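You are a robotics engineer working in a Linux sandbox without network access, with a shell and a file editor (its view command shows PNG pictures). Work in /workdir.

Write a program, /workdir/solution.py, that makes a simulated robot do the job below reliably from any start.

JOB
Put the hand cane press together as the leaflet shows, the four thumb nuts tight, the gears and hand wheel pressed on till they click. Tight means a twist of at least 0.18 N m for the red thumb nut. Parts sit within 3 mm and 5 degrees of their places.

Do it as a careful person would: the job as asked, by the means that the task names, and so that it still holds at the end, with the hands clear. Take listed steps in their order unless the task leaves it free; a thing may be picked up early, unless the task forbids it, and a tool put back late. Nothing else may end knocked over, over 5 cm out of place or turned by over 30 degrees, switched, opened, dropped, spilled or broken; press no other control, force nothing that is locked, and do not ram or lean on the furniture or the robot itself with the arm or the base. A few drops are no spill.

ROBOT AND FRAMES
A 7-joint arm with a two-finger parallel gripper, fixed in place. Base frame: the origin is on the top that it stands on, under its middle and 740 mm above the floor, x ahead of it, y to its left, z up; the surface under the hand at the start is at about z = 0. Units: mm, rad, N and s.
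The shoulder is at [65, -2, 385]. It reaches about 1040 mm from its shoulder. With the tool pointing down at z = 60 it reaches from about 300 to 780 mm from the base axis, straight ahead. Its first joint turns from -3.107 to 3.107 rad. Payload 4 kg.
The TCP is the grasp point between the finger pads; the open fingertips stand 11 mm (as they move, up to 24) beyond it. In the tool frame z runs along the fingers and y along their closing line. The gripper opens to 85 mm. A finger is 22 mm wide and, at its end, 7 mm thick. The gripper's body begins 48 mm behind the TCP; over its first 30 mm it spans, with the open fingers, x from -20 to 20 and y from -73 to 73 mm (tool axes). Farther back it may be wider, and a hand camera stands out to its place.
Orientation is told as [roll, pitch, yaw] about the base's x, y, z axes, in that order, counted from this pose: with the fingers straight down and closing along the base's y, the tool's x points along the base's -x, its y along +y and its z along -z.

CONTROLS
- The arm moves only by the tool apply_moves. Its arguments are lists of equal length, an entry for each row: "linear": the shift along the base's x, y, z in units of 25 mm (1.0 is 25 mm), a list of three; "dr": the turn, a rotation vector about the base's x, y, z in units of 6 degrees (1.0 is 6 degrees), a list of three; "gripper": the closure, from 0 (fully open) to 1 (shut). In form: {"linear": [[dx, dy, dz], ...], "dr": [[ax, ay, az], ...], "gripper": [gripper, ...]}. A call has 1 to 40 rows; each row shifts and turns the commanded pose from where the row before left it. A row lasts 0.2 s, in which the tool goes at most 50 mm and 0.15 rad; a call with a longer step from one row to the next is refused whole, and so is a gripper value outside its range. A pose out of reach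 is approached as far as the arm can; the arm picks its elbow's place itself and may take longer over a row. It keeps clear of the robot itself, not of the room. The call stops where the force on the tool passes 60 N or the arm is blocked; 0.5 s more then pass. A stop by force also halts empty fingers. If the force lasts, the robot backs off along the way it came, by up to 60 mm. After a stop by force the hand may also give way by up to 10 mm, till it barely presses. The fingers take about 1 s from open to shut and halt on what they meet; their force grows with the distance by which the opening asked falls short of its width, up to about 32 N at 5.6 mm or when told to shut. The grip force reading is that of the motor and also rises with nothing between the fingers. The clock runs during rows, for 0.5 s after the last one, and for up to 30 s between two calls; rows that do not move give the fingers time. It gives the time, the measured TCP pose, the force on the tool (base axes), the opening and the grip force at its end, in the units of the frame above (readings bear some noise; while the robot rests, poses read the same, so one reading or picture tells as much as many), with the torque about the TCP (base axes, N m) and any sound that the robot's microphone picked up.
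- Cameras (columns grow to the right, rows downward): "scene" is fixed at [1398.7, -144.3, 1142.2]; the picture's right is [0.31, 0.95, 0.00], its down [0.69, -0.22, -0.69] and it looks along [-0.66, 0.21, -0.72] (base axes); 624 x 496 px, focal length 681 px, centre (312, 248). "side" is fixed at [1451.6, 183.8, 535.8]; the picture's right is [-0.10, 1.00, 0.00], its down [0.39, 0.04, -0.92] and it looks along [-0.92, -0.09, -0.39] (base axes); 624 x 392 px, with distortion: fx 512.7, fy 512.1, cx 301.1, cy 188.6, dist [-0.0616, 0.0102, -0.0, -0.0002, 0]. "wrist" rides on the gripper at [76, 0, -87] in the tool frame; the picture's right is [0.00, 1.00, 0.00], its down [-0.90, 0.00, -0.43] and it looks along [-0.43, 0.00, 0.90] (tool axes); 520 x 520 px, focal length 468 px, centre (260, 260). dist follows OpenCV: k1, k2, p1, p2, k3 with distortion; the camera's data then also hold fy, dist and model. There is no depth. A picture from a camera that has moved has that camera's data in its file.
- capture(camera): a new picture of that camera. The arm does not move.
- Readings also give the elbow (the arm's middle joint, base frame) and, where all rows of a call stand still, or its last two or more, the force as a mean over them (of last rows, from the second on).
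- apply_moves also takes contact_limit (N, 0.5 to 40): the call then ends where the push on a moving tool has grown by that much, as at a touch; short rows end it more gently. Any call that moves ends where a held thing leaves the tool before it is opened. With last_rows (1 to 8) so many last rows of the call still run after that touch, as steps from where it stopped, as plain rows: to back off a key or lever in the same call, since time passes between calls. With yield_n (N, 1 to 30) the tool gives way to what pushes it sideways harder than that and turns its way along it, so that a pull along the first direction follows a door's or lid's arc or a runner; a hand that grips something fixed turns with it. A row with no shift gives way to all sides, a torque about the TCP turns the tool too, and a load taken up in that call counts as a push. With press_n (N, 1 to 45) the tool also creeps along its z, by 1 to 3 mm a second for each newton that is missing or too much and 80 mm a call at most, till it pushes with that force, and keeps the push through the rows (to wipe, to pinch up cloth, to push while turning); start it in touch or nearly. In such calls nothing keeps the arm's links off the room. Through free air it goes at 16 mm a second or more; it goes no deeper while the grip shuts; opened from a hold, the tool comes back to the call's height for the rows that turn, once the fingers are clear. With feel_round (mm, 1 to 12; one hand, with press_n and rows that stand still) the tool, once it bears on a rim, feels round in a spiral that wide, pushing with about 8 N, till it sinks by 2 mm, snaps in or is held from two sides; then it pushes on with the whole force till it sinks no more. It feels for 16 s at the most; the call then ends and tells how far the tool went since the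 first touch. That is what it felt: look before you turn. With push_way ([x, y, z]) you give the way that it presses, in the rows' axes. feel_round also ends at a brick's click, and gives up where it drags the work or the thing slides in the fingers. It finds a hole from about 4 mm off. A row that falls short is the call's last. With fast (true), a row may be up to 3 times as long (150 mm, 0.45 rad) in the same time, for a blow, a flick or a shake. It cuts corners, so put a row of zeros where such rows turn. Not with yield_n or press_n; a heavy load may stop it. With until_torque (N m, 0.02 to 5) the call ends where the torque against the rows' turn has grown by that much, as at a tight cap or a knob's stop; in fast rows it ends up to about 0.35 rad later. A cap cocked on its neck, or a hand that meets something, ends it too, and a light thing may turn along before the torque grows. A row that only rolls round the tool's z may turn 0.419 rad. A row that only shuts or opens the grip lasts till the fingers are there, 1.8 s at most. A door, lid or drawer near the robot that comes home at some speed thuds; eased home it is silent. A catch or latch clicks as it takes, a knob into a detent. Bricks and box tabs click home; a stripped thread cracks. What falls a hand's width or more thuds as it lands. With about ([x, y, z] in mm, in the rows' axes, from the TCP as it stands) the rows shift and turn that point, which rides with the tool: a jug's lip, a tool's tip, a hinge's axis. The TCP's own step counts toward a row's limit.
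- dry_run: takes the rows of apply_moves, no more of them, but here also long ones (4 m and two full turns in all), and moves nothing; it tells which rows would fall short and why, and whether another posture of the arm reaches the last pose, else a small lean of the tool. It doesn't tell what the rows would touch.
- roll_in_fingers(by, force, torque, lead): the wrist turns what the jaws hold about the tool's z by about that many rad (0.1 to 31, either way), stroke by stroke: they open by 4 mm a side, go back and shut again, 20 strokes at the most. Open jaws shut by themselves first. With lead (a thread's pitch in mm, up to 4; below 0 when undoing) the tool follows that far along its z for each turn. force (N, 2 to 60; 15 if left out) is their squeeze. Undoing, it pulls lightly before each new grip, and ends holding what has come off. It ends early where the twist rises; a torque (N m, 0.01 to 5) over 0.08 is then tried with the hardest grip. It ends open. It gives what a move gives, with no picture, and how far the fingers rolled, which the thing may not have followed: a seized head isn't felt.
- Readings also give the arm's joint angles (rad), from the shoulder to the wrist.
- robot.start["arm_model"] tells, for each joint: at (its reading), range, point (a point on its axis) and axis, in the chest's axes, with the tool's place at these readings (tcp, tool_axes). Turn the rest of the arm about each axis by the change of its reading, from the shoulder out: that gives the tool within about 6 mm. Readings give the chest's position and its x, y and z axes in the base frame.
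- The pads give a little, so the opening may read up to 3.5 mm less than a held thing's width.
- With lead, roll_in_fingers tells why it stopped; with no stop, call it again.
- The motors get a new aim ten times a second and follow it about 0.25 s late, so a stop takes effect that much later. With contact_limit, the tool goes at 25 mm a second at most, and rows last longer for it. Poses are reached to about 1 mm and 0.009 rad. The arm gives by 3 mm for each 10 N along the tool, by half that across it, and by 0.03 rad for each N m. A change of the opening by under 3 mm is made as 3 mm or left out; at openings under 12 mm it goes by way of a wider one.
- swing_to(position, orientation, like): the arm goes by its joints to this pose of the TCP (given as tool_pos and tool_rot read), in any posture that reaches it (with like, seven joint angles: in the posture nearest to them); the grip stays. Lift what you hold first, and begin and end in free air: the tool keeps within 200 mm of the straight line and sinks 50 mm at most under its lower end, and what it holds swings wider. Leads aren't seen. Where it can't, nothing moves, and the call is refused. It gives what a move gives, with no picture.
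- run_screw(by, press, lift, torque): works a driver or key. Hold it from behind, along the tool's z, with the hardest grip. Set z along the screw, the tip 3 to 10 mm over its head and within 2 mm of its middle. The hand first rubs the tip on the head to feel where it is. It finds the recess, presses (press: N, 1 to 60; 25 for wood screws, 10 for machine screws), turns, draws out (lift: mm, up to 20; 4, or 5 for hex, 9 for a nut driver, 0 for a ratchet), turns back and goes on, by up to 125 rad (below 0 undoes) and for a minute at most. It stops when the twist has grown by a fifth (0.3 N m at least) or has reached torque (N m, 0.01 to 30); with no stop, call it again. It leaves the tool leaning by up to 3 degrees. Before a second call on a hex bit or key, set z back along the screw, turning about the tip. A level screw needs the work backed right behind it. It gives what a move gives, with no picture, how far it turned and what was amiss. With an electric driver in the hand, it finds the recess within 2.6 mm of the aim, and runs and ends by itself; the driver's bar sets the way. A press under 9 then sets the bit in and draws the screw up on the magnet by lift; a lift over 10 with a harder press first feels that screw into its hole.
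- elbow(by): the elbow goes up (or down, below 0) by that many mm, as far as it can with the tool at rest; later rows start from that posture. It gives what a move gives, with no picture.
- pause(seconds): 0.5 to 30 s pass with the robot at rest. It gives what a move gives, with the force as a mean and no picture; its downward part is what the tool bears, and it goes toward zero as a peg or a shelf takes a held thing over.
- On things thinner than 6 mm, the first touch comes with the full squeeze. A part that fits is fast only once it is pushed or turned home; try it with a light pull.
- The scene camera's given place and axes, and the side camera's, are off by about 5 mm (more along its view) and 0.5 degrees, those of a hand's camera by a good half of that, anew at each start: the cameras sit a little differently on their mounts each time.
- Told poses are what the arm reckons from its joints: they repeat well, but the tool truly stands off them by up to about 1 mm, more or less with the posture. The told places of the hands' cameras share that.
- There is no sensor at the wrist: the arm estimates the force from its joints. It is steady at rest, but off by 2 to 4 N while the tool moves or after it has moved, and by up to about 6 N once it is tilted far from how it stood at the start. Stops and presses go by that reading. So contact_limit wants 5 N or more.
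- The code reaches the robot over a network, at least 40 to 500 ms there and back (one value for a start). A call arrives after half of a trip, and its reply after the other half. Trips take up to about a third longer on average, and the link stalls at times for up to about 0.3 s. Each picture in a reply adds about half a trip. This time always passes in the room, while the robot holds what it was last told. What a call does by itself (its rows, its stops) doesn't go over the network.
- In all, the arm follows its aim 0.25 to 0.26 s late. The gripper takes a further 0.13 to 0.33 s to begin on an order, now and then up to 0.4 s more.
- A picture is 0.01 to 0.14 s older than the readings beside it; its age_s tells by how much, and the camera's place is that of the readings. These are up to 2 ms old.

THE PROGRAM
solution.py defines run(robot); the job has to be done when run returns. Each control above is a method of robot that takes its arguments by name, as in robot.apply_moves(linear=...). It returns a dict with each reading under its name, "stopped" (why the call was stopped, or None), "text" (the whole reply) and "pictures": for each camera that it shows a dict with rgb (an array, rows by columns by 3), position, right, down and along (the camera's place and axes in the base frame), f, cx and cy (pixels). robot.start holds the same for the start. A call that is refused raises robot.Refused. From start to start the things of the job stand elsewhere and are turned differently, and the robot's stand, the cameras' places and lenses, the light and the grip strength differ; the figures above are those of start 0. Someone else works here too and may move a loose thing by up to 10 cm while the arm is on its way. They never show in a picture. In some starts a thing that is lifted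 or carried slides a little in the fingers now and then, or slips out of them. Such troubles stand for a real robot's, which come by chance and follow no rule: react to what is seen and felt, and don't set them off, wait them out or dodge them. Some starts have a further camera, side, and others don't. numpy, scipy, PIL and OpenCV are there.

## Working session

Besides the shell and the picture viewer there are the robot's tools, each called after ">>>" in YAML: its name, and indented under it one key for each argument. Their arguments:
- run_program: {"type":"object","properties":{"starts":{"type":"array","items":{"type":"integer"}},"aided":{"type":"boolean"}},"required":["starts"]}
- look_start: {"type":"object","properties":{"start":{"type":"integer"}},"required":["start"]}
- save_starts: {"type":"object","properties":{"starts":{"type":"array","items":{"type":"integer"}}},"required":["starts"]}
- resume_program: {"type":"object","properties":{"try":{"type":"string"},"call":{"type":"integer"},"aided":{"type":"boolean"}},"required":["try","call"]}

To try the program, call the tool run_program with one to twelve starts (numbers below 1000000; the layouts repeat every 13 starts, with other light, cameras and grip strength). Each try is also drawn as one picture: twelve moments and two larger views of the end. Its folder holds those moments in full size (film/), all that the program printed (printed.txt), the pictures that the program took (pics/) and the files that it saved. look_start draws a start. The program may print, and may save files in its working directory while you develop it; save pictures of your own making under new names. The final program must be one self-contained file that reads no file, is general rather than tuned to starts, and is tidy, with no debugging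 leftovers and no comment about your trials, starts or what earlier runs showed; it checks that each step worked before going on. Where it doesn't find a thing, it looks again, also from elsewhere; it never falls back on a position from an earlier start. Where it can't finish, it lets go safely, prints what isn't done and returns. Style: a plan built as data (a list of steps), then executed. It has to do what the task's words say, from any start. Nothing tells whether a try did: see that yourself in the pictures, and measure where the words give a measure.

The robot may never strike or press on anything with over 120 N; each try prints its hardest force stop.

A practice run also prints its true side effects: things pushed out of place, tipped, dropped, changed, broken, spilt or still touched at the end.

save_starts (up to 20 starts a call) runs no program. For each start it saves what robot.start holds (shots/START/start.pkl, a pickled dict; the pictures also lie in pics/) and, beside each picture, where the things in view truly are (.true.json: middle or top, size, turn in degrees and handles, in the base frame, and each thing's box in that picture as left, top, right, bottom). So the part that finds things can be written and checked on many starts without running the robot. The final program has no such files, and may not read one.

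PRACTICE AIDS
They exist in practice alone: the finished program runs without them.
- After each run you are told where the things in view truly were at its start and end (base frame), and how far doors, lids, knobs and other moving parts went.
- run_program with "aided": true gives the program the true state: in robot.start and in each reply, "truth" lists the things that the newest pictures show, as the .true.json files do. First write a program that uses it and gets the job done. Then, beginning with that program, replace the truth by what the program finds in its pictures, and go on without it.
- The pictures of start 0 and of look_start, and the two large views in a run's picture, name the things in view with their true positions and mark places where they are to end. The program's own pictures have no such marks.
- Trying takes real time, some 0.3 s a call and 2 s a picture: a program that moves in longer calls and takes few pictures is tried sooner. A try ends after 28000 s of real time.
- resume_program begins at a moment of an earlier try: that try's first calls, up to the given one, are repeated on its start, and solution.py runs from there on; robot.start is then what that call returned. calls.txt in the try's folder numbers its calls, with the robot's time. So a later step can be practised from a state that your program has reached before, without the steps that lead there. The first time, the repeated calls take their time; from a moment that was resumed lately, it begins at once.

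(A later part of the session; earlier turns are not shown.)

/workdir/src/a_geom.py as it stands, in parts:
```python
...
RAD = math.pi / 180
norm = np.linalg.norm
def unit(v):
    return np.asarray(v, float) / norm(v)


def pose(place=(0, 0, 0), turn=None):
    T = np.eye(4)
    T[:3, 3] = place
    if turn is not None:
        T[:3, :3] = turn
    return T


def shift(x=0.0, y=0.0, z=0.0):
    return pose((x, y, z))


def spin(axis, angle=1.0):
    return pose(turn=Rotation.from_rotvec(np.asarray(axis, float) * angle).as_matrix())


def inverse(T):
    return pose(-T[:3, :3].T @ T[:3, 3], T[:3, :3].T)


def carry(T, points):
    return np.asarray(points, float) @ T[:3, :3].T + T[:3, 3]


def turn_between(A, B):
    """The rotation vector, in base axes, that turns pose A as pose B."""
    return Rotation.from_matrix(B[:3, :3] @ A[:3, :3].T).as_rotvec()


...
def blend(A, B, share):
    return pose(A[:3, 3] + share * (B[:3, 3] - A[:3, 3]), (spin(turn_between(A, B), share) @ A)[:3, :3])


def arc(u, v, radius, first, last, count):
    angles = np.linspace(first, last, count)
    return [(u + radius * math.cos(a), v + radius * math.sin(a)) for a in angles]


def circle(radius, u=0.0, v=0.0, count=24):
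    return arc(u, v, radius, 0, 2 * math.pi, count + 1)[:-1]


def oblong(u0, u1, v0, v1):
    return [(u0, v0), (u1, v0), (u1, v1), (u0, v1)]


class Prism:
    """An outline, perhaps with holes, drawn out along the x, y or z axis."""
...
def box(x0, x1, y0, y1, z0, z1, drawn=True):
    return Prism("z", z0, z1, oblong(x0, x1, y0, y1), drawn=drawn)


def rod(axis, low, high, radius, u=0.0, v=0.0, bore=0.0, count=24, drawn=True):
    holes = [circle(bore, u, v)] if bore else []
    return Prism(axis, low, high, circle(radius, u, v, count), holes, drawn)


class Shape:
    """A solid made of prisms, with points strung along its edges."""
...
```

>>> run_program:
  starts: [10]

```text
start 10: the program ran to its end; ended at 39 s after 36 calls; force stops 0; side effects: none; picture: runs/008_start10/film.png
truly, at the start (base frame, mm): green cane press frame middle [410.0, -361.0, 95.0], turned -169.0 degrees; steel juice pan middle [-1.0, -276.0, 20.0], turned -79.0 degrees; pulp sieve middle [177.0, -270.0, 19.0], turned 0.0 degrees; bronze bearing middle [5.0, -395.0, 18.0], turned 0.0 degrees; white spacer bearing middle [60.0, -395.0, 31.0], turned 0.0 degrees; black pressure bearing middle [164.0, -355.0, 27.0], turned -178.0 degrees; green yoke middle [168.0, -430.0, 14.0], turned 0.0 degrees; bronze bearing middle [5.0, -470.0, 18.0], turned 0.0 degrees; white spacer bearing middle [60.0, -470.0, 31.0], turned 0.0 degrees; black pressure bearing middle [115.0, -470.0, 27.0], turned 0.0 degrees; green yoke middle [18.0, -528.0, 11.0], turned 110.0 degrees; grooved short roller middle [683.0, -305.0, 30.0], turned 89.0 degrees; fluted long roller middle [693.0, -230.0, 30.0], turned 91.0 degrees; red thumb nut middle [566.0, -341.0, 16.0], turned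 89.0 degrees; red thumb nut middle [542.0, -511.0, 8.0], turned -97.0 degrees; red thumb nut middle [593.0, -526.0, 9.0], turned -16.0 degrees
truly, at the end (base frame, mm): green cane press frame middle [414.0, -361.0, 95.0], turned -168.0 degrees; steel juice pan middle [-1.0, -276.0, 20.0], turned -79.0 degrees; pulp sieve middle [177.0, -270.0, 19.0], turned 0.0 degrees; bronze bearing middle [5.0, -395.0, 18.0], turned 0.0 degrees; white spacer bearing middle [60.0, -395.0, 31.0], turned 0.0 degrees; black pressure bearing middle [164.0, -355.0, 27.0], turned -178.0 degrees; green yoke middle [168.0, -430.0, 14.0], turned 0.0 degrees; bronze bearing middle [5.0, -470.0, 18.0], turned 0.0 degrees; white spacer bearing middle [60.0, -470.0, 31.0], turned 0.0 degrees; black pressure bearing middle [115.0, -470.0, 27.0], turned 0.0 degrees; green yoke middle [18.0, -528.0, 11.0], turned 110.0 degrees; grooved short roller middle [683.0, -305.0, 30.0], turned 89.0 degrees; fluted long roller middle [693.0, -230.0, 30.0], turned 91.0 degrees; red thumb nut middle [566.0, -341.0, 16.0], turned 89.0 degrees; red thumb nut middle [542.0, -511.0, 8.0], turned -97.0 degrees; red thumb nut middle [593.0, -526.0, 9.0], turned -16.0 degrees
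0, -0.2, -0.1] stopped in row 12: the force on the tool changed by as much as was asked; the commanded pose now lies on the row's line, as far along as the tool got
{'stopped': "stopped in row 12: the force on the tool changed by as much as was asked; the commanded pose now lies on the row's line, as far along as the tool got", 'text': "clock: 24.2\ntool_pos: [317.8, -379.2, 69.6]\ntool_rot: [0.002, -0.604, 0.197]\nft_force: [2.0, -0.2, -0.1]\nft_torque: [0.23, 0.41, 0.18]\nfinger_gap: 0.0\nfinger_force: 29.3\njoint angles: [-1.644, 1.012, -0.403, 1.922, -0.782, 0.38, -0.777]\nelbow: [28.1, -354.1, 609.8]\njoints allow a turn about the tool's z of: [2.618, -5.585]\nchest position: [0.2, -0.1, 384.9]\nchest axes: [[1.0, 0.0, 0.0], [0.0, 1.0, 0.0], [0.0, 0.0, 1.0]]\nstopped in row 12: the force on the tool changed by as much as was asked; the commanded pose now lies on the row's line, as far along as the tool got", 'clock': 24.2, 'tool_pos': [317.8, -379.2, 69.6], 'tool_rot': [0.002, -0.604, 0.197], 'ft_force': [2.0, -0.2, -0.1], 'ft_torque': [0.23, 0.41, 0.18], 'finger_gap': 0.0, 'finger_force': 29.3, 'joint angles': [-1.644, 1.012, -0.403, 1.922, -0.782, 0.38, -0.777], 'elbow': [28.1, -354.1, 609.8], "joints allow a turn about the tool's z of": [2.618, -5.585], 'chest position': [0.2, -0.1, 384.9], 'chest axes': [[1.0, 0.0, 0.0], [0.0, 1.0, 0.0], [0.0, 0.0, 1.0]], 'stopped in row 12': "the force on the tool changed by as much as was asked; the commanded pose now lies on the row's line, as far along as the tool got", 'pictures': {}}
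[1.5 0.3 0. ] err [-1.5 -0.6 -0.3] [ 1. -5. -3.] F [-0.7, -1.4, -0.3] 
[1.5 0.3 0. ] err [-2.9 -0.9 -0.3] [ 0. -2. -4.] F [-4.0, -1.3, 0.3] 
[1.5 0.3 0. ] err [-4.4 -1.2 -0.2] [ 2.  0. -2.] F [-6.7, -1.3, 0.8] 
[1.5 0.3 0. ] err [-5.9 -1.5 -0.2] [ 0. -0. -5.] F [-7.5, -1.7, 1.1] 
[1.5 0.3 0. ] err [-7.4 -1.8 -0.2] [-0.  2. -5.] F [-9.9, -1.3, 1.6] 
[1.5 0.3 0. ] err [-8.7 -2.1 -0.1] [ 1.  3. -4.] F [-12.4, -0.7, 2.2] 
[1.5 0.3 0. ] err [-10.2  -2.3  -0.1] [-1.  7. -6.] F [-15.7, -1.1, 2.9] 
[1.5 0.3 0. ] err [-11.7  -2.6   0. ] [-1.  9. -7.] F [-18.3, -0.8, 3.5] 
[1.5 0.3 0. ] err [-13.1  -2.8   0. ] [-1. 11. -7.] F [-20.7, -0.4, 4.1] 
[1.5 0.3 0. ] err [-14.5  -3.1   0. ] [ 0. 12. -7.] F [-23.2, 0.1, 4.7] 
[1.5 0.3 0. ] err [-16.   -3.4   0.1] [-0. 14. -8.] F [-25.6, 0.6, 5.1] 
[1.5 0.3 0. ] err [-13.   -4.8  -0.1] [ -2.  12. -10.] F [-19.6, -2.8, 4.6] 
[-29.4  -5.9   0. ] err [-0.  -0.2  0.1] [-0. -7. -1.] F [2.9, -1.7, 0.1]
```

```bash
cd /workdir; head -22 runs/008_start10/printed.txt | cut -c1-1200; cat runs/008_start10/calls.txt | head -22 | tr '\n' ';'
```

```text
[200.  60.   0.] err [0.6 0.2 0.1] [-0.  2.  0.] F [-0.3, 1.9, -1.2] 
[0. 0. 0.] err [ 0.2 -0.1  0.1] [ 0. -2.  0.] F [-0.5, 1.8, -1.4] 
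[0. 0. 0.] err [ 0.2 -0.1  0. ] [0. 0. 0.] F [-0.4, 1.9, -1.4] 
[0.3 0.  0. ] err [-0.1 -0.1  0. ] [0. 0. 0.] F [-0.4, 1.7, -1.2] 
[0.3 0.  0. ] err [-0.4 -0.1  0. ] [0. 0. 0.] F [-0.4, 1.8, -1.3] 
[0.3 0.  0. ] err [0.9 0.1 0.2] [0. 0. 0.] F [0.1, 0.8, -0.9] 
[0.3 0.  0. ] err [0.5 0.  0.1] [0. 0. 0.] F [0.0, 0.9, -1.0] 
[ 0.  -0.5  0. ] err [0.5 0.5 0.2] [0. 0. 0.] F [0.2, 0.9, -0.9] 
[ 0.  -0.5  0. ] err [ 0.2 -0.3  0. ] [0. 0. 0.] F [-0.3, 1.4, -1.5] 
[ 0.  -0.5  0. ] err [ 0.3  0.2 -0.2] [0. 0. 0.] F [-0.4, 1.1, -1.6] 
[ 0.  0. -2.] err [ 0.5  0.2 -0.2] [0. 0. 0.] F [1.5, 0.6, -0.8] 
[ 0.  0. -2.] err [0.6 0.  0.5] [0. 0. 0.] F [1.5, 0.7, -1.9] 
[ 0.  0. -2.] err [ 0.7 -0.1 -0.1] [ 1.  0. -0.] F [2.1, 1.1, -0.7] 
[  0.   0. -30.] err [0.5 0.1 0.2] [ 1.  0. -0.] F [0.3, 0.7, -1.9] 
[0. 0. 0.] err [0.4 0.  0.6] [-4. -2. -0.] F [0.2, 0.6, -2.0] 
[0. 0. 0.] err [ 0.  -0.1 -0.3] [4. 0. 0.] F [1.1, 1.6, -1.3] 
[0. 0. 0.] err [-0.2  0.   0. ] [-0.  0.  0.] F [1.2, 0.4, -3.0] 
{'stopped': None, 'text': 'would fall short: row 2, 3 (row 2: joint 4 at its end (1 is at the shoulder); short by 68.0 mm and 0.0 rad; no clear posture reaches the last pose from here)', 'would fall short': 'row 2, 3 (row 2: joint 4 at its end (1 is at the shoulder); short by 68.0 mm and 0.0 rad; no clear posture reaches the last pose from here)', 'pictures': {}}
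{'stopped': None, 'text': 'every row is in reach', 'every row is in reach': '', 'pictures': {}}
[29.4  5.9  0. ] err [-14.   -2.7  -0.4] [0. 7. 1.] F [2.0, -0.2, -0.1] stopped in row 12: the force on the tool changed by as much as was asked; the commanded pose now lies on the row's line, as far along as the tool got
{'stopped': "stopped in row 12: the force on the tool changed by as much as was asked; the commanded pose now lies on the row's line, as far along as the tool got", 'text': "clock: 24.2\ntool_pos: [317.8, -379.2, 69.6]\ntool_rot: [0.002, -0.604, 0.197]\nft_force: [2.0, -0.2, -0.1]\nft_torque: [0.23, 0.41, 0.18]\nfinger_gap: 0.0\nfinger_force: 29.3\njoint angles: [-1.644, 1.012, -0.403, 1.922, -0.782, 0.38, -0.777]\nelbow: [28.1, -354.1, 609.8]\njoints allow a turn about the tool's z of: [2.618, -5.585]\nchest position: [0.2, -0.1, 384.9]\nchest axes: [[1.0, 0.0, 0.0], [0.0, 1.0, 0.0], [0.0, 0.0, 1.0]]\nstopped in row 12: the force on the tool changed by as much as was asked; the commanded pose now lies on the row's line, as far along as the tool got", 'clock': 24.2, 'tool_pos': [317.8, -379.2, 69.6], 'tool_rot': [0.002, -0.604, 0.197], 'ft_force': [2.0, -0.2, -0.1], 'ft_torque': [0.23, 0.41, 0.18], 'finger_gap': 0.0, 'finger_force': 29.3, 'joint angles': [-1.644, 1.012, -0.403, 1.922, -0.782, 0.38, -0.777], 'elbow': [28.1, -354.1, 609.8], "joints allow a turn about the tool's z of": [2.618, -5.585], 'chest position': [0.2, -0.1, 384.9], 'chest axes': [[1.0, 0.0, 0.0], [0.0, 1.0, 0.
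[1.5 0.3 0. ] err [-1.5 -0.6 -0.3] [ 1. -5. -3.] F [-0.7, -1.4, -0.3] 
1 2.2 s apply_moves;2 2.9 s apply_moves;3 3.7 s apply_moves;4 4.4 s apply_moves;5 5.2 s apply_moves;6 5.9 s apply_moves;7 6.7 s apply_moves;8 7.4 s apply_moves;9 8.1 s apply_moves;10 8.9 s apply_moves;11 9.6 s apply_moves;12 10.4 s apply_moves;13 11.1 s apply_moves;14 12.3 s apply_moves;15 13.0 s apply_moves;16 13.8 s apply_moves;17 15.1 s apply_moves;18 15.2 s dry_run;19 15.2 s dry_run;20 16.6 s apply_moves;21 19.4 s swing_to;22 21.2 s apply_moves;
```

```bash
cd /workdir
cat > src/b_parts.py <<'EOF'
from a_geom import *  # part

# --------------------------------------------------------------------- parts
# Each part is modelled in the axes that it has in the finished press: x along
# the rollers toward the hand wheel, -y toward the red label, z up.

POST_X, STUD_Y = 64.8, 27.0
BASE_TOP, SLOT_FLOOR, POST_TOP, STUD_TOP = 14.0, 62.3, 168.0, 190.0
BOARD_TOP = 8.0
TEETH = 20
SIDES = (1, -1)


def frame_shape():
    prisms = [box(-95, 95, -85, 85, 2.2, BASE_TOP), box(-45.5, 45.5, -83, -70.2, BASE_TOP, BASE_TOP + 0.2)]
    for s in SIDES:
        inner, outer = s * (POST_X - 6.8), s * (POST_X + 6.8)
        wall = [(-60, BASE_TOP), (60, BASE_TOP), (39.2, SLOT_FLOOR), (-39.2, SLOT_FLOOR)]
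        prisms += [Prism("x", inner, outer, wall), box(-44.8, 44.8, s * 54.5, s * 59, BASE_TOP, 20.3)]
        for t in SIDES:
            prisms.append(box(inner, outer, t * 15.2, t * 39, SLOT_FLOOR, POST_TOP))
            prisms.append(rod("z", POST_TOP, STUD_TOP - 0.5, 2.7, s * POST_X, t * STUD_Y, count=16))
    return Shape(prisms, 3)


def bearing_shape(height, notch_below, notch_above):
    def outline(half):
        below = arc(0, 0, 7.5, math.pi, 0, 9) if notch_below else []
        above = arc(0, height, 7.5, 0, -math.pi, 9) if notch_above else []
        return [(-half, 0), *below, (half, 0), (half, height), *above, (-half, height)]

    flanges = [Prism("x", s * 7.75, s * 11, outline(19)) for s in SIDES]
    return Shape([Prism("x", -7.75, 7.75, outline(14.5)), *flanges], 1.5)


def pan_shape():
    def outline(a, b, r):
        corners = enumerate([(1, 1), (-1, 1), (-1, -1), (1, -1)])
        return [p for k, (s, t) in corners
                for p in arc(s * (a - r), t * (b - r), r, k * math.pi / 2, (k + 1) * math.pi / 2, 5)]

    wall = Prism("z", 0, 22.5, outline(50.5, 51.6, 4), [outline(49.1, 50.2, 3)])
    handles = [box(-10.2, 10.2, s * 51.6, s * 67.8, 11.5, 22.6) for s in SIDES]
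    return Shape([wall, box(-48, 48, -49, 49, 0, 2, drawn=False), *handles], 3)


def sieve_shape():
    tabs = [box(-11, 11, s * 44.4, s * 50.3, 8.2, 20.3) for s in SIDES]
    return Shape([box(-50.9, 50.9, -51.8, 51.8, 6.2, 8.2), box(-47, 47, -47.6, 47.6, 0, 6.2),
                  box(-42.2, 42.2, -40.2, 40.2, 8.2, 8.3), *tabs], 3)


def roller_shape(end):
    return Shape([rod("x", -51.1, 51.1, 21.6, count=36), rod("x", -77, -51.1, 6.95),
                  rod("x", 51.1, end, 6.95), rod("x", 77.5, 80.5, 10.4)], 2.5)


def gear_shape():
    flank = ((20.85, -1.9), (24.5, -1.05), (24.5, 1.05), (20.85, 1.9))
    outline = [(r * math.sin(a + w / r), r * math.cos(a + w / r))
               for a in np.arange(TEETH) * 2 * math.pi / TEETH for r, w in flank]
    return Shape([Prism("x", -6, 6, outline, [circle(7.3)])], 2.5)


def wheel_shape():
    rim = Prism("x", -5.8, 5.8, circle(57.7, count=48), [circle(48, count=48)])
    spokes = [rod(axis, s * 15.5, s * 48.3, 4.3, count=12) for axis in "yz" for s in SIDES]
    return Shape([rim, rod("x", -10, 10, 15.9, bore=7.25), rod("x", 10, 28.3, 7.7, 0, 50), *spokes], 3)


def leaflet_shape():
    lean = np.array([math.cos(60 * RAD), math.sin(60 * RAD)])
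    back = np.array([lean[1], -lean[0]]) * 3
    sheet = Prism("x", -202, 202, [(0, 2), (0, 2) + back, lean * 302 + back, lean * 302])
    return Shape([sheet, Prism("x", -4, 4, [(20, 2), (170, 2), (140, 225)], drawn=False)], 8)


def half_turns(*axes):
    return [np.eye(4)] + [spin(axis, math.pi) for axis in axes]


def about(point, turns):
    return [shift(*point) @ turn @ shift(*-np.asarray(point, float)) for turn in turns]


def round_about(axis, count):
    return [spin(axis, k * 2 * math.pi / count) for k in range(count)]


class Kind:
    """A sort of thing: its shape, its colour, the turns that map it onto itself, and how it can lie."""

    def __init__(self, name, shape, colour, twins=None, ups=(Z,), yaws=36):
        self.name, self.shape, self.colour = name, shape, colour
        self.twins = twins or [np.eye(4)]
        self.ups = [np.asarray(up, float) for up in ups]
        self.yaws = yaws
        self.templates = {}
        self.grips = []


FRAME = Kind("frame", frame_shape(), "green")
PAN = Kind("juice pan", pan_shape(), "steel", half_turns(Z))
SIEVE = Kind("pulp sieve", sieve_shape(), "steel", half_turns(Z))
BRONZE = Kind("bronze bearing", bearing_shape(20, False, True), "brass", half_turns(Z), (Z, X, -Z, Y), 24)
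WHITE = Kind("white spacer bearing", bearing_shape(46, True, True), "white",
             about((0, 0, 23), half_turns(X, Y, Z)), (Z, X, Y), 24)
BLACK = Kind("black pressure bearing", bearing_shape(37, True, False), "black", half_turns(Z), (Z, X, -Z, Y), 24)
YOKE = Kind("yoke", Shape([Prism("z", 0, 10.5, oblong(-11, 11, -40, 40), [circle(3.7, 0, s * STUD_Y) for s in SIDES])]),
            "green", about((0, 0, 5.25), half_turns(X, Y, Z)), (Z, X))
NUT = Kind("thumb nut", Shape([rod("z", 4, 14.8, 12.3, bore=3), rod("z", 0, 4, 7)], 1.5), "red",
           round_about(Z, 24), (Z, -Z, X), 12)
GROOVED = Kind("grooved roller", roller_shape(92.4), "steel", round_about(X, 24), yaws=72)
FLUTED = Kind("fluted roller", roller_shape(114.4), "steel", round_about(X, 24), yaws=72)
GEAR_TWINS = [a @ b for a in round_about(X, TEETH) for b in half_turns(Z)]
BRASS_GEAR = Kind("brass gear", gear_shape(), "brass", GEAR_TWINS, (Z, X))
BLACK_GEAR = Kind("black gear", gear_shape(), "black", GEAR_TWINS, (Z, X))
WHEEL = Kind("hand wheel", wheel_shape(), "red", ups=(Z, X, -X))
EOF
cat > src/d_arm.py <<'EOF'
from b_parts import *  # part

# ----------------------------------------------------------------------- arm

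OPEN_GAP = 85.0
TOOL_DOWN = np.diag([-1.0, 1.0, -1.0])
LENS = pose((76, 0, -87), np.c_[Y, unit([-0.902, 0, -0.432]), unit([-0.432, 0, 0.902])])
HAND_SHAPES = {}


def fingertip(gap):
    """How far the fingertips stand beyond the TCP at an opening."""
    return math.sqrt(57 ** 2 - (gap / 2 - 5.2) ** 2) - 32.1


def hand_shape(gap):
    """The gripper, its camera and the wrist, in tool axes."""
    gap = round(gap)
    if gap not in HAND_SHAPES:
        half, tip, spread = gap / 2, fingertip(gap), gap / OPEN_GAP
        bend = np.array([62 + 7 * spread, -62 - 26 * spread])
        prisms = [box(-20, 20, -42, 42, -105, -48), rod("z", -260, -103, 39, count=12),
                  rod("z", -355, -260, 52, count=12), box(-56, -30, -18, 18, -122, -84),
                  Prism("y", -14, 14, [(-83, 87), (-95, 62), (-118, 36), (-128, 36), (-119, 73), (-107, 99)]),
                  box(33, 80, -47, 47, -170, -143)]
        for s in SIDES:
            pad = [(half, tip), (half + 7, tip), (half + 14, tip - 9), (half + 14, tip - 36), (half, tip - 38)]
            link = [(half, tip - 38), (half + 14, tip - 36), (half + 31, tip - 42), bend, bend - (4, 8), (30, -98)]
            knuckle = [(half + 2, tip - 50), (half + 14, tip - 50), (19, -82), (7, -82)]
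            for outline, width in ((pad, 11), (link, 14), (knuckle, 19.5)):
                prisms.append(Prism("x", -width, width, [(s * y, z) for y, z in outline]))
        HAND_SHAPES[gap] = Shape(prisms, 5)
    return HAND_SHAPES[gap]


def wrap(angle):
    return (angle + math.pi) % (2 * math.pi) - math.pi


def tip_onto(a, b):
    """The least turn that takes direction a onto direction b."""
    axis = np.cross(a, b)
    if norm(axis) < 1e-9:
        return np.eye(4) if a @ b > 0 else spin(unit(np.cross(a, X if abs(a[0]) < 0.9 else Y)), math.pi)
    return spin(unit(axis), math.atan2(norm(axis), a @ b))


class Trouble(Exception):
    """A step did not go as planned."""


class Slipped(Trouble):
    """The held thing left the fingers."""


class Arm:
    """Moves the tool, and keeps both the pose asked for (aim) and the pose reached (now)."""

    def __init__(self, robot):
        self.robot = robot
        self.closure = 0.0
        self.read(robot.start)
        self.aim = self.now
        model = robot.start["arm_model"]
        points = np.array(model["point"])
        chest = np.array(robot.start["chest position"])
        self.column = points[0, :2] + chest[:2]
        self.shoulder_height = points[1, 2] + chest[2]
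        self.upper, self.lower = norm(points[3] - points[1]), norm(points[5] - points[3])
        self.hand_length = norm(np.array(model["tcp"]) - points[5])

    def read(self, reply):
        self.reply = reply
        self.now = pose(reply["tool_pos"], Rotation.from_euler("xyz", reply["tool_rot"]).as_matrix() @ TOOL_DOWN)
        self.force = np.array(reply["ft_force"])
        self.gap = reply["finger_gap"]
        return reply

    def posture(self, T):
        """With the elbow up: (reach to spare, bend of the wrist, roll of the hand, elbow's place, wrist's place)."""
        wrist = T[:3, 3] - self.hand_length * T[:3, 2]
        shoulder = np.r_[self.column, self.shoulder_height]
        span = norm(wrist - shoulder)
        way = (wrist - shoulder) / span
        along = min(self.upper, (self.upper ** 2 - self.lower ** 2 + span ** 2) / (2 * span))
        side = unit(np.cross(Z, way))
        elbow = shoulder + along * way + math.sqrt(max(0, self.upper ** 2 - along ** 2)) * np.cross(way, side)
        forearm = unit(wrist - elbow)
        hinge = np.cross(forearm, T[:3, 2])
        bend = math.atan2(norm(hinge), forearm @ T[:3, 2])
        roll = math.atan2(-hinge @ T[:3, 0], -hinge @ T[:3, 1])
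        spare = min(self.upper + self.lower - span, span - 235)
        return spare, bend if hinge @ side > -0.35 * norm(hinge) else -bend, roll, elbow, wrist

    def strain(self, T):
        """How awkward a tool pose is for the arm: 0 at ease, infinite out of reach."""
        spare, bend, roll = self.posture(T)[:3]
        if spare < 6 or not 0.15 < bend < 1.98:
            return math.inf
        return (max(0, 45 - spare) / 20 + max(0, 0.45 - bend) * 6 + max(0, bend - 1.75) * 5
                + max(0, abs(roll) - 2.6) * 2)

    def rows(self, poses):
        steps = list(zip([self.aim, *poses], poses))
        return {"linear": [((b[:3, 3] - a[:3, 3]) / 25).tolist() for a, b in steps],
                "dr": [(turn_between(a, b) / (6 * RAD)).tolist() for a, b in steps],
                "gripper": [self.closure] * len(steps)}

    def follow(self, poses, **options):
        """Runs through the poses; gives None, or why the robot stopped on the way."""
        for k in range(0, len(poses), 40):
            batch = poses[k:k + 40]
            start = self.aim
            stopped = self.read(self.robot.apply_moves(**self.rows(batch), **options))["stopped"]
            self.aim = batch[-1]
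            if stopped and "row's line" in stopped:
                path = [start, *batch]
                self.aim = min((blend(a, b, s) for a, b in zip(path, path[1:]) for s in np.linspace(0, 1, 9)),
                               key=lambda T: norm(T[:3, 3] - self.now[:3, 3]))
            elif stopped or "press_n" in options or "yield_n" in options:
                self.aim = self.now
            if stopped:
                return stopped
        return None

    def line(self, goal, pace=30.0, rest=0, **options):
        """Goes straight to a pose, by so many mm a row."""
        count = math.ceil(max(norm(goal[:3, 3] - self.aim[:3, 3]) / pace,
                              norm(turn_between(self.aim, goal)) / 0.12, 1))
        return self.follow([blend(self.aim, goal, (k + 1) / count) for k in range(count)] + [goal] * rest, **options)

    def sweep(self, start, goal, places):
        """Poses at the given places that turn from start to goal the way round that the last joint allows."""
        lean = Rotation.from_matrix(tip_onto(start[:3, 2], goal[:3, 2])[:3, :3]).as_rotvec()
        rest = (inverse(spin(lean) @ start) @ goal)[:3, :3]
        twist = math.atan2(rest[1, 0], rest[0, 0])
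        best = None
        for angle in (twist, twist - math.copysign(2 * math.pi, twist)):
            shares = np.arange(len(places) + 1) / len(places)
            poses = [pose(p, (spin(lean, s) @ start @ spin(Z, s * angle))[:3, :3])
                     for p, s in zip([start[:3, 3], *places], shares)]
            rolls = np.unwrap([self.posture(T)[2] for T in poses])
            rolls += 2 * math.pi * round((self.reply["joint angles"][6] - rolls[0]) / (2 * math.pi))
            cost = abs(angle) + 100 * max(0, abs(rolls[-1]) - math.pi - 0.02)
            if best is None or cost < best[0]:
                best = cost, poses[1:]
        return best[1]

    def in_steps(self, corners, pace):
        """Rows along a chain of poses, each no longer than the robot takes."""
        poses = []
        for a, b in zip(corners, corners[1:]):
            count = math.ceil(max(norm(b[:3, 3] - a[:3, 3]) / pace, norm(turn_between(a, b)) / 0.145, 1e-6))
            poses += [blend(a, b, (k + 1) / count) for k in range(count)]
        return poses

    def set_gap(self, gap):
        self.closure = float(np.clip(1 - gap / OPEN_GAP, 0, 1))
        return self.follow([self.aim])
EOF
cat > solution.py <<'EOF'
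import sys,pickle,time; sys.path.insert(0,'/workdir/src')
from d_arm import *
def run(robot):
    t0=time.time()
    a=Arm(robot); tr=robot.start['truth']
    print('roll',round(a.posture(a.now)[2],2),a.reply['joint angles'][6])
    rs=[t for t in tr if 'grooved' in t['name']][0]; fr=tr[0]
    TT=shift(*rs['centre'][:2])@spin(Z,(rs['yaw']-90)*RAD)
    shots=[]
    def travel(G):
        S=a.aim; h=max(S[2,3],G[2,3],310)
        A=shift(0,0,h-S[2,3])@S; B=shift(0,0,h-G[2,3])@G
        pa,pb=A[:2,3]-a.column,B[:2,3]-a.column
        a0=math.atan2(pa[1],pa[0]); a1=math.atan2(pb[1],pb[0])
        pl=[np.r_[a.column+(norm(pa)*(1-s)+norm(pb)*s)*np.array([math.cos(a0+(a1-a0)*s),math.sin(a0+(a1-a0)*s)]),h] for s in np.linspace(0,1,7)[1:]]
        st=a.follow(a.in_steps([S,A]+a.sweep(A,B,pl)+[G],45)+[G])
        e=norm(a.now[:3,3]-G[:3,3]); ps=a.posture(G)
        if st or e>3: print('travel',st,round(e),np.round(ps[:3],2),a.reply['joint angles']); a.aim=a.now
        return ps
    def look(name,target,dist,azs,els=(64.4,)):
        best=None
        for az,c in azs:
          for el in els:
            for back in (0,12,25):
                al=np.array([math.cos(az)*math.cos(el*RAD),math.sin(az)*math.cos(el*RAD),-math.sin(el*RAD)])
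                r=np.array([-math.sin(az),math.cos(az),0]); C=pose(target-al*dist,np.c_[r,np.cross(al,r),al])
                out=unit(np.r_[target[:2],0]); C=about(target,[spin(np.cross(out,Z),back*RAD)])[0]@C
                G=C@inverse(LENS); k=a.strain(G)+c+back/15+abs(el-64.4)/20
                if best is None or k<best[0]: best=(k,G)
        if best[0]>50: print(name,'none'); return
        ps=travel(best[1]); o=robot.capture(camera='wrist')
        shots.append(dict(name=name,pic=o['pictures']['wrist'],o={k:v for k,v in a.reply.items() if k not in('pictures','truth')},ps=ps))
    def rel(t,*d): z=math.atan2(t[1],t[0]); return [(z+(x+e)*RAD,abs(e)/40) for x in d for e in (0,-20,20,-40,40)]
    b1=carry(TT,[-560,-65,10]); b2=carry(TT,[10,-45,10])
    if robot.start['tool_pos'][2]>0:
        F=np.array(fr['centre'],float)
        for n,t in (('b1',b1),('b2',b2)):
            look(n+'a',t,470,rel(t,60)); look(n+'b',t,470,rel(t,-60))
        for k,d in enumerate((-100,180,100)): look(f'f{k}',F,330,rel(F,d))
        seen=set()
        for t in tr[1:]:
            if (t['tilt']>5 and t['tilt']!=90) or t['name'] not in seen or ('white' in t['name'] and t['foot_top_z'][0]<4):
                seen.add(t['name']); c=np.array(t['centre'],float)
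                look('p',c,260 if max(t['size'])>90 else 200,rel(c,90,-90,180))
    pickle.dump(dict(shots=shots,truth=tr,start={k:v for k,v in robot.start.items()}),open('shots.pkl','wb'))
    print(time.time()-t0)
EOF
```

```text
(no output)
```

>>> run_program:
  starts: [13,14,15,18]
  aided: true

```text
start 13: the program ran to its end; ended at 26 s after 36 calls; force stops 0; side effects: none; picture: runs/009_start13/film.png
truly, at the start (base frame, mm): green cane press frame middle [498.0, 237.0, 95.0], turned -107.0 degrees; steel juice pan middle [708.0, -159.0, 20.0], turned 64.0 degrees; pulp sieve middle [561.0, -38.0, 19.0], turned 135.0 degrees; bronze bearing middle [771.0, -71.0, 18.0], turned 135.0 degrees; white spacer bearing middle [732.0, -32.0, 31.0], turned 135.0 degrees; black pressure bearing middle [693.0, 7.0, 27.0], turned 135.0 degrees; green yoke middle [680.0, 69.0, 14.0], turned 135.0 degrees; bronze bearing middle [609.0, 122.0, 14.0], turned -69.0 degrees; white spacer bearing middle [785.0, 21.0, 31.0], turned 135.0 degrees; black pressure bearing middle [763.0, 77.0, 27.0], turned 30.0 degrees; green yoke middle [710.0, 180.0, 6.0], turned -131.0 degrees; grooved short roller middle [228.0, 345.0, 30.0], turned -136.0 degrees; fluted long roller middle [167.0, 299.0, 30.0], turned -134.0 degrees; red thumb nut middle [255.0, 417.0, 16.0], turned -111.0 degrees; red thumb nut middle [410.0, 376.0, 16.0], turned -24.0 degrees; red thumb nut middle [347.0, 534.0, 11.0], turned 180.0 degrees
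truly, at the end (base frame, mm): green cane press frame middle [498.0, 237.0, 95.0], turned -107.0 degrees; steel juice pan middle [708.0, -159.0, 20.0], turned 64.0 degrees; pulp sieve middle [561.0, -38.0, 19.0], turned 135.0 degrees; bronze bearing middle [771.0, -71.0, 18.0], turned 135.0 degrees; white spacer bearing middle [732.0, -32.0, 31.0], turned 135.0 degrees; black pressure bearing middle [693.0, 7.0, 27.0], turned 135.0 degrees; green yoke middle [680.0, 69.0, 14.0], turned 135.0 degrees; bronze bearing middle [609.0, 122.0, 14.0], turned -69.0 degrees; white spacer bearing middle [785.0, 21.0, 31.0], turned 135.0 degrees; black pressure bearing middle [763.0, 77.0, 27.0], turned 30.0 degrees; green yoke middle [710.0, 180.0, 6.0], turned -131.0 degrees; grooved short roller middle [228.0, 345.0, 30.0], turned -136.0 degrees; fluted long roller middle [167.0, 299.0, 30.0], turned -134.0 degrees; red thumb nut middle [255.0, 417.0, 16.0], turned -111.0 degrees; red thumb nut middle [410.0, 376.0, 16.0], turned -24.0 degrees; red thumb nut middle [347.0, 534.0, 11.0], turned 180.0 degrees
roll 3.13 2.197
travel None 73 [120.41   1.35   1.89] [-0.71, 1.23, -2.004, 1.339, 1.306, 2.049, 3.065]
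travel None 182 [120.78   1.34  -1.9 ] [-0.709, 1.229, -2.002, 1.342, 1.304, 2.047, 3.06]
travel None 217 [245.98   1.13  -1.68] [0.141, 1.29, -2.166, 1.806, 1.112, 2.051, 3.061]
travel None 180 [169.2    1.17  -1.22] [0.141, 1.29, -2.166, 1.81, 1.108, 2.049, 3.058]
travel None 254 [1.2552e+02 1.2600e+00 5.0000e-02] [0.141, 1.29, -2.166, 1.81, 1.108, 2.049, 3.058]
travel None 248 [175.23   1.16   1.32] [0.141, 1.292, -2.164, 1.808, 1.114, 2.049, 3.061]
travel None 631 [60.12  1.23  1.5 ] [0.131, 1.292, -2.166, 1.813, 1.119, 2.047, 3.06]
travel None 456 [223.12   0.79   1.49] [0.122, 1.293, -2.166, 1.815, 1.122, 2.049, 3.061]
travel None 603 [103.83   0.77   1.54] [0.117, 1.293, -2.164, 1.81, 1.124, 2.051, 3.063]
travel None 560 [60.69  1.17  1.55] [0.113, 1.293, -2.162, 1.815, 1.133, 2.047, 3.058]
travel None 510 [100.63   1.02   1.56] [0.108, 1.295, -2.164, 1.813, 1.134, 2.049, 3.063]
travel None 476 [110.71   0.97   1.56] [0.101, 1.299, -2.168, 1.812, 1.136, 2.046, 3.063]
travel None 401 [172.15   0.8    1.57] [0.098, 1.3, -2.166, 1.81, 1.14, 2.046, 3.063]
travel None 186 [159.31   0.58   1.61] [0.106, 1.3, -2.164, 1.815, 1.138, 2.042, 3.068]
travel None 192 [95.    0.46  1.62] [0.161, 1.3, -2.185, 1.857, 1.119, 2.047, 3.056]
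travel None 272 [225.66   0.55   1.66] [0.168, 1.3, -2.183, 1.854, 1.121, 2.047, 3.061]
travel None 350 [129.11   0.91   1.64] [0.173, 1.3, -2.178, 1.848, 1.124, 2.046, 3.063]
27.425785064697266

start 14: the program ran to its end; ended at 43 s after 32 calls; force stops 0; side effects: none; picture: runs/009_start14/film.png
truly, at the start (base frame, mm): green cane press frame middle [338.0, -288.0, 95.0], turned 112.0 degrees; steel juice pan middle [-60.0, -244.0, 20.0], turned -95.0 degrees; pulp sieve middle [127.0, -220.0, 19.0], turned 0.0 degrees; bronze bearing middle [-45.0, -345.0, 18.0], turned 0.0 degrees; white spacer bearing middle [10.0, -345.0, 31.0], turned 0.0 degrees; black pressure bearing middle [65.0, -345.0, 27.0], turned 0.0 degrees; green yoke middle [118.0, -380.0, 14.0], turned 0.0 degrees; bronze bearing middle [-45.0, -420.0, 18.0], turned 0.0 degrees; white spacer bearing middle [10.0, -420.0, 31.0], turned 0.0 degrees; black pressure bearing middle [65.0, -420.0, 27.0], turned 0.0 degrees; green yoke middle [172.0, -380.0, 14.0], turned 0.0 degrees; grooved short roller middle [629.0, -243.0, 30.0], turned 90.0 degrees; fluted long roller middle [638.0, -168.0, 30.0], turned 92.0 degrees; red thumb nut middle [502.0, -401.0, 12.0], turned 61.0 degrees; red thumb nut middle [570.0, -424.0, 16.0], turned -1.0 degrees; red thumb nut middle [697.0, -479.0, 8.0], turned -121.0 degrees
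truly, at the end (base frame, mm): green cane press frame middle [338.0, -288.0, 95.0], turned 112.0 degrees; steel juice pan middle [-60.0, -244.0, 20.0], turned -95.0 degrees; pulp sieve middle [127.0, -220.0, 19.0], turned 0.0 degrees; bronze bearing middle [-45.0, -345.0, 18.0], turned 0.0 degrees; white spacer bearing middle [10.0, -345.0, 31.0], turned 0.0 degrees; black pressure bearing middle [65.0, -345.0, 27.0], turned 0.0 degrees; green yoke middle [118.0, -380.0, 14.0], turned 0.0 degrees; bronze bearing middle [-45.0, -420.0, 18.0], turned 0.0 degrees; white spacer bearing middle [10.0, -420.0, 31.0], turned 0.0 degrees; black pressure bearing middle [65.0, -420.0, 27.0], turned 0.0 degrees; green yoke middle [172.0, -380.0, 14.0], turned 0.0 degrees; grooved short roller middle [629.0, -243.0, 30.0], turned 90.0 degrees; fluted long roller middle [638.0, -168.0, 30.0], turned 92.0 degrees; red thumb nut middle [502.0, -401.0, 12.0], turned 61.0 degrees; red thumb nut middle [570.0, -424.0, 16.0], turned -1.0 degrees; red thumb nut middle [697.0, -479.0, 8.0], turned -121.0 degrees
roll 2.23 -2.136
travel None 89 [78.51  1.45  1.87] [-1.255, 1.295, -1.998, 1.257, 1.417, 2.049, 3.061]
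travel None 265 [86.83  1.43 -1.95] [-1.253, 1.293, -1.995, 1.262, 1.414, 2.047, 3.065]
travel None 131 [235.98   1.02  -1.33] [-1.255, 1.293, -1.995, 1.265, 1.414, 2.047, 3.061]
travel None 75 [ 2.1493e+02  1.0900e+00 -8.0000e-02] [-1.26, 1.293, -1.998, 1.281, 1.414, 2.042, 3.061]
travel None 146 [246.7    1.03   1.15] [-1.264, 1.295, -2.0, 1.292, 1.41, 2.042, 3.063]
travel None 544 [86.06  0.41 -0.19] [-1.274, 1.295, -2.002, 1.304, 1.405, 2.04, 3.06]
travel None 357 [45.76  0.33 -0.2 ] [-1.283, 1.297, -2.005, 1.323, 1.401, 2.039, 3.065]
travel None 535 [137.69   0.36  -0.16] [-1.29, 1.299, -2.007, 1.33, 1.401, 2.039, 3.065]
travel None 475 [127.24   0.37  -0.17] [-1.293, 1.307, -2.023, 1.34, 1.408, 2.051, 3.058]
travel None 427 [123.19   0.35  -0.17] [-1.3, 1.307, -2.026, 1.354, 1.408, 2.046, 3.06]
travel None 389 [ 1.6104e+02  4.0000e-01 -1.5000e-01] [-1.304, 1.309, -2.026, 1.361, 1.407, 2.046, 3.058]
travel None 259 [105.9    1.1    1.48] [-1.299, 1.307, -2.025, 1.36, 1.407, 2.044, 3.063]
travel None 295 [122.78   1.05   1.49] [-1.293, 1.307, -2.025, 1.363, 1.405, 2.042, 3.063]
travel None 253 [137.01   0.89   1.49] [-1.295, 1.307, -2.026, 1.375, 1.407, 2.037, 3.065]
35.96210861206055

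start 15: the program ran to its end; ended at 35 s after 37 calls; force stops 0; side effects: none; picture: runs/009_start15/film.png
truly, at the start (base frame, mm): green cane press frame middle [577.0, -86.0, 95.0], turned -42.0 degrees; steel juice pan middle [255.0, -269.0, 20.0], turned 45.0 degrees; pulp sieve middle [352.0, -172.0, 19.0], turned 45.0 degrees; bronze bearing middle [294.0, -379.0, 18.0], turned 7.0 degrees; white spacer bearing middle [330.0, -331.0, 31.0], turned 129.0 degrees; black pressure bearing middle [396.0, -304.0, 27.0], turned 45.0 degrees; green yoke middle [437.0, -284.0, 14.0], turned 55.0 degrees; bronze bearing middle [458.0, -198.0, 18.0], turned -24.0 degrees; white spacer bearing middle [420.0, -413.0, 31.0], turned 113.0 degrees; black pressure bearing middle [449.0, -357.0, 27.0], turned 45.0 degrees; green yoke middle [581.0, -289.0, 11.0], turned -107.0 degrees; grooved short roller middle [734.0, 162.0, 30.0], turned 134.0 degrees; fluted long roller middle [688.0, 222.0, 30.0], turned 137.0 degrees; red thumb nut middle [848.0, 87.0, 16.0], turned -102.0 degrees; red thumb nut middle [809.0, 138.0, 16.0], turned 107.0 degrees; red thumb nut middle [785.0, -76.0, 9.0], turned -54.0 degrees
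truly, at the end (base frame, mm): green cane press frame middle [577.0, -86.0, 95.0], turned -42.0 degrees; steel juice pan middle [255.0, -269.0, 20.0], turned 45.0 degrees; pulp sieve middle [352.0, -172.0, 19.0], turned 45.0 degrees; bronze bearing middle [294.0, -379.0, 18.0], turned 7.0 degrees; white spacer bearing middle [330.0, -331.0, 31.0], turned 129.0 degrees; black pressure bearing middle [396.0, -304.0, 27.0], turned 45.0 degrees; green yoke middle [437.0, -284.0, 14.0], turned 55.0 degrees; bronze bearing middle [458.0, -198.0, 18.0], turned -24.0 degrees; white spacer bearing middle [420.0, -413.0, 31.0], turned 113.0 degrees; black pressure bearing middle [449.0, -357.0, 27.0], turned 45.0 degrees; green yoke middle [581.0, -289.0, 11.0], turned -107.0 degrees; grooved short roller middle [734.0, 162.0, 30.0], turned 134.0 degrees; fluted long roller middle [688.0, 222.0, 30.0], turned 137.0 degrees; red thumb nut middle [848.0, 87.0, 16.0], turned -102.0 degrees; red thumb nut middle [809.0, 138.0, 16.0], turned 107.0 degrees; red thumb nut middle [785.0, -76.0, 9.0], turned -54.0 degrees
roll 2.38 -2.335
travel None 95 [233.77   1.12   1.7 ] [-0.133, 1.237, 2.1, 1.623, -1.171, 2.044, -3.061]
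travel None 355 [47.22  1.56  2.33] [0.367, 1.241, 2.231, 1.871, -0.997, 2.047, -3.058]
travel None 434 [44.75  1.57 -2.3 ] [0.382, 1.243, 2.224, 1.854, -1.011, 2.053, -3.06]
travel None 237 [149.33   1.21  -1.29] [0.382, 1.244, 2.222, 1.854, -1.012, 2.051, -3.061]
travel None 253 [ 1.0107e+02  1.3200e+00 -1.0000e-02] [0.382, 1.244, 2.222, 1.854, -1.012, 2.051, -3.061]
travel None 187 [147.35   1.21   1.26] [0.379, 1.241, 2.225, 1.862, -1.014, 2.051, -3.061]
travel None 286 [116.3    0.47   1.33] [0.379, 1.241, 2.224, 1.864, -1.014, 2.049, -3.06]
travel None 198 [120.61   0.48   1.39] [0.377, 1.241, 2.225, 1.866, -1.012, 2.049, -3.063]
travel None 351 [213.16   0.53   1.44] [0.375, 1.241, 2.224, 1.869, -1.012, 2.046, -3.06]
travel None 300 [196.18   0.52   1.45] [0.374, 1.243, 2.225, 1.871, -1.011, 2.046, -3.065]
travel None 278 [221.38   0.57   1.47] [0.37, 1.241, 2.225, 1.871, -1.011, 2.046, -3.068]
travel None 281 [239.01   0.58   1.48] [0.37, 1.241, 2.225, 1.874, -1.009, 2.044, -3.065]
travel None 337 [138.05   0.88   1.51] [0.37, 1.241, 2.229, 1.883, -1.012, 2.04, -3.065]
travel None 466 [46.51  1.3   1.89] [0.37, 1.241, 2.229, 1.883, -1.012, 2.04, -3.065]
travel None 485 [61.24  1.24  1.54] [0.37, 1.241, 2.229, 1.883, -1.012, 2.04, -3.065]
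travel None 533 [112.57   0.47   1.56] [0.361, 1.25, 2.239, 1.894, -1.018, 2.051, -3.058]
travel None 451 [89.45  0.81  1.54] [0.361, 1.248, 2.239, 1.894, -1.018, 2.051, -3.058]
33.399309158325195

start 18: the program ran to its end; ended at 21 s after 34 calls; force stops 0; side effects: none; picture: runs/009_start18/film.png
truly, at the start (base frame, mm): green cane press frame middle [416.0, 415.0, 95.0], turned -175.0 degrees; steel juice pan middle [270.0, 40.0, 20.0], turned 90.0 degrees; pulp sieve middle [264.0, 229.0, 19.0], turned 105.0 degrees; bronze bearing middle [376.0, -12.0, 18.0], turned 179.0 degrees; white spacer bearing middle [426.0, 279.0, 11.0], turned -7.0 degrees; black pressure bearing middle [367.0, 115.0, 27.0], turned -159.0 degrees; green yoke middle [430.0, 168.0, 14.0], turned 90.0 degrees; bronze bearing middle [443.0, 4.0, 18.0], turned 92.0 degrees; white spacer bearing middle [470.0, 60.0, 31.0], turned 90.0 degrees; black pressure bearing middle [458.0, 128.0, 27.0], turned 69.0 degrees; green yoke middle [530.0, 137.0, 11.0], turned 23.0 degrees; grooved short roller middle [305.0, 683.0, 30.0], turned 179.0 degrees; fluted long roller middle [230.0, 694.0, 30.0], turned -179.0 degrees; red thumb nut middle [401.0, 697.0, 16.0], turned -13.0 degrees; red thumb nut middle [329.0, 541.0, 8.0], turned -41.0 degrees; red thumb nut middle [464.0, 598.0, 16.0], turned -172.0 degrees
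truly, at the end (base frame, mm): green cane press frame middle [416.0, 415.0, 95.0], turned -175.0 degrees; steel juice pan middle [270.0, 40.0, 20.0], turned 90.0 degrees; pulp sieve middle [264.0, 229.0, 19.0], turned 105.0 degrees; bronze bearing middle [376.0, -12.0, 18.0], turned 179.0 degrees; white spacer bearing middle [426.0, 279.0, 11.0], turned -7.0 degrees; black pressure bearing middle [367.0, 115.0, 27.0], turned -159.0 degrees; green yoke middle [430.0, 168.0, 14.0], turned 90.0 degrees; bronze bearing middle [443.0, 4.0, 18.0], turned 92.0 degrees; white spacer bearing middle [470.0, 60.0, 31.0], turned 90.0 degrees; black pressure bearing middle [458.0, 128.0, 27.0], turned 69.0 degrees; green yoke middle [530.0, 137.0, 11.0], turned 23.0 degrees; grooved short roller middle [305.0, 683.0, 30.0], turned 179.0 degrees; fluted long roller middle [230.0, 694.0, 30.0], turned -179.0 degrees; red thumb nut middle [401.0, 697.0, 16.0], turned -13.0 degrees; red thumb nut middle [329.0, 541.0, 8.0], turned -41.0 degrees; red thumb nut middle [464.0, 598.0, 16.0], turned -172.0 degrees
roll -1.96 1.913
travel None 209 [162.5    1.08  -1.63] [-0.682, 1.286, -2.339, 2.056, 0.895, 2.049, 3.058]
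travel None 510 [128.94   1.07   1.98] [-0.654, 1.285, -2.321, 2.042, 0.911, 2.046, 3.063]
travel None 623 [109.79   1.12  -1.78] [-0.654, 1.288, -2.328, 2.047, 0.915, 2.042, 3.067]
travel None 454 [123.24   1.26  -1.2 ] [-0.653, 1.288, -2.33, 2.049, 0.911, 2.042, 3.07]
travel None 459 [8.027e+01 1.380e+00 7.000e-02] [-0.648, 1.286, -2.327, 2.047, 0.915, 2.04, 3.067]
travel None 377 [132.4    1.24   1.35] [-0.628, 1.295, -2.33, 2.046, 0.92, 2.049, 3.061]
travel None 181 [3.15e+01 3.10e-01 3.00e-02] [-0.625, 1.29, -2.33, 2.053, 0.92, 2.047, 3.06]
travel None 290 [1.196e+02 4.800e-01 1.100e-01] [-0.614, 1.288, -2.328, 2.054, 0.918, 2.046, 3.063]
travel None 241 [ 9.358e+01  2.500e-01 -1.000e-02] [-0.616, 1.29, -2.328, 2.058, 0.918, 2.044, 3.061]
travel None 350 [225.37   0.54   1.62] [-0.604, 1.29, -2.323, 2.053, 0.923, 2.044, 3.065]
travel None 241 [1.0614e+02 3.1000e-01 5.0000e-02] [-0.599, 1.292, -2.323, 2.056, 0.923, 2.042, 3.068]
travel None 291 [1.829e+02 4.500e-01 5.000e-02] [-0.597, 1.29, -2.325, 2.058, 0.92, 2.042, 3.072]
travel None 319 [245.11   0.61   1.58] [-0.585, 1.297, -2.325, 2.053, 0.929, 2.049, 3.065]
travel None 623 [99.8   0.89  1.6 ] [-0.574, 1.299, -2.323, 2.053, 0.937, 2.046, 3.07]
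travel None 636 [110.9    0.86   1.61] [-0.557, 1.293, -2.313, 2.047, 0.946, 2.042, 3.068]
travel None 669 [43.19  1.    1.64] [-0.536, 1.302, -2.314, 2.04, 0.956, 2.053, 3.065]
24.697418689727783
```

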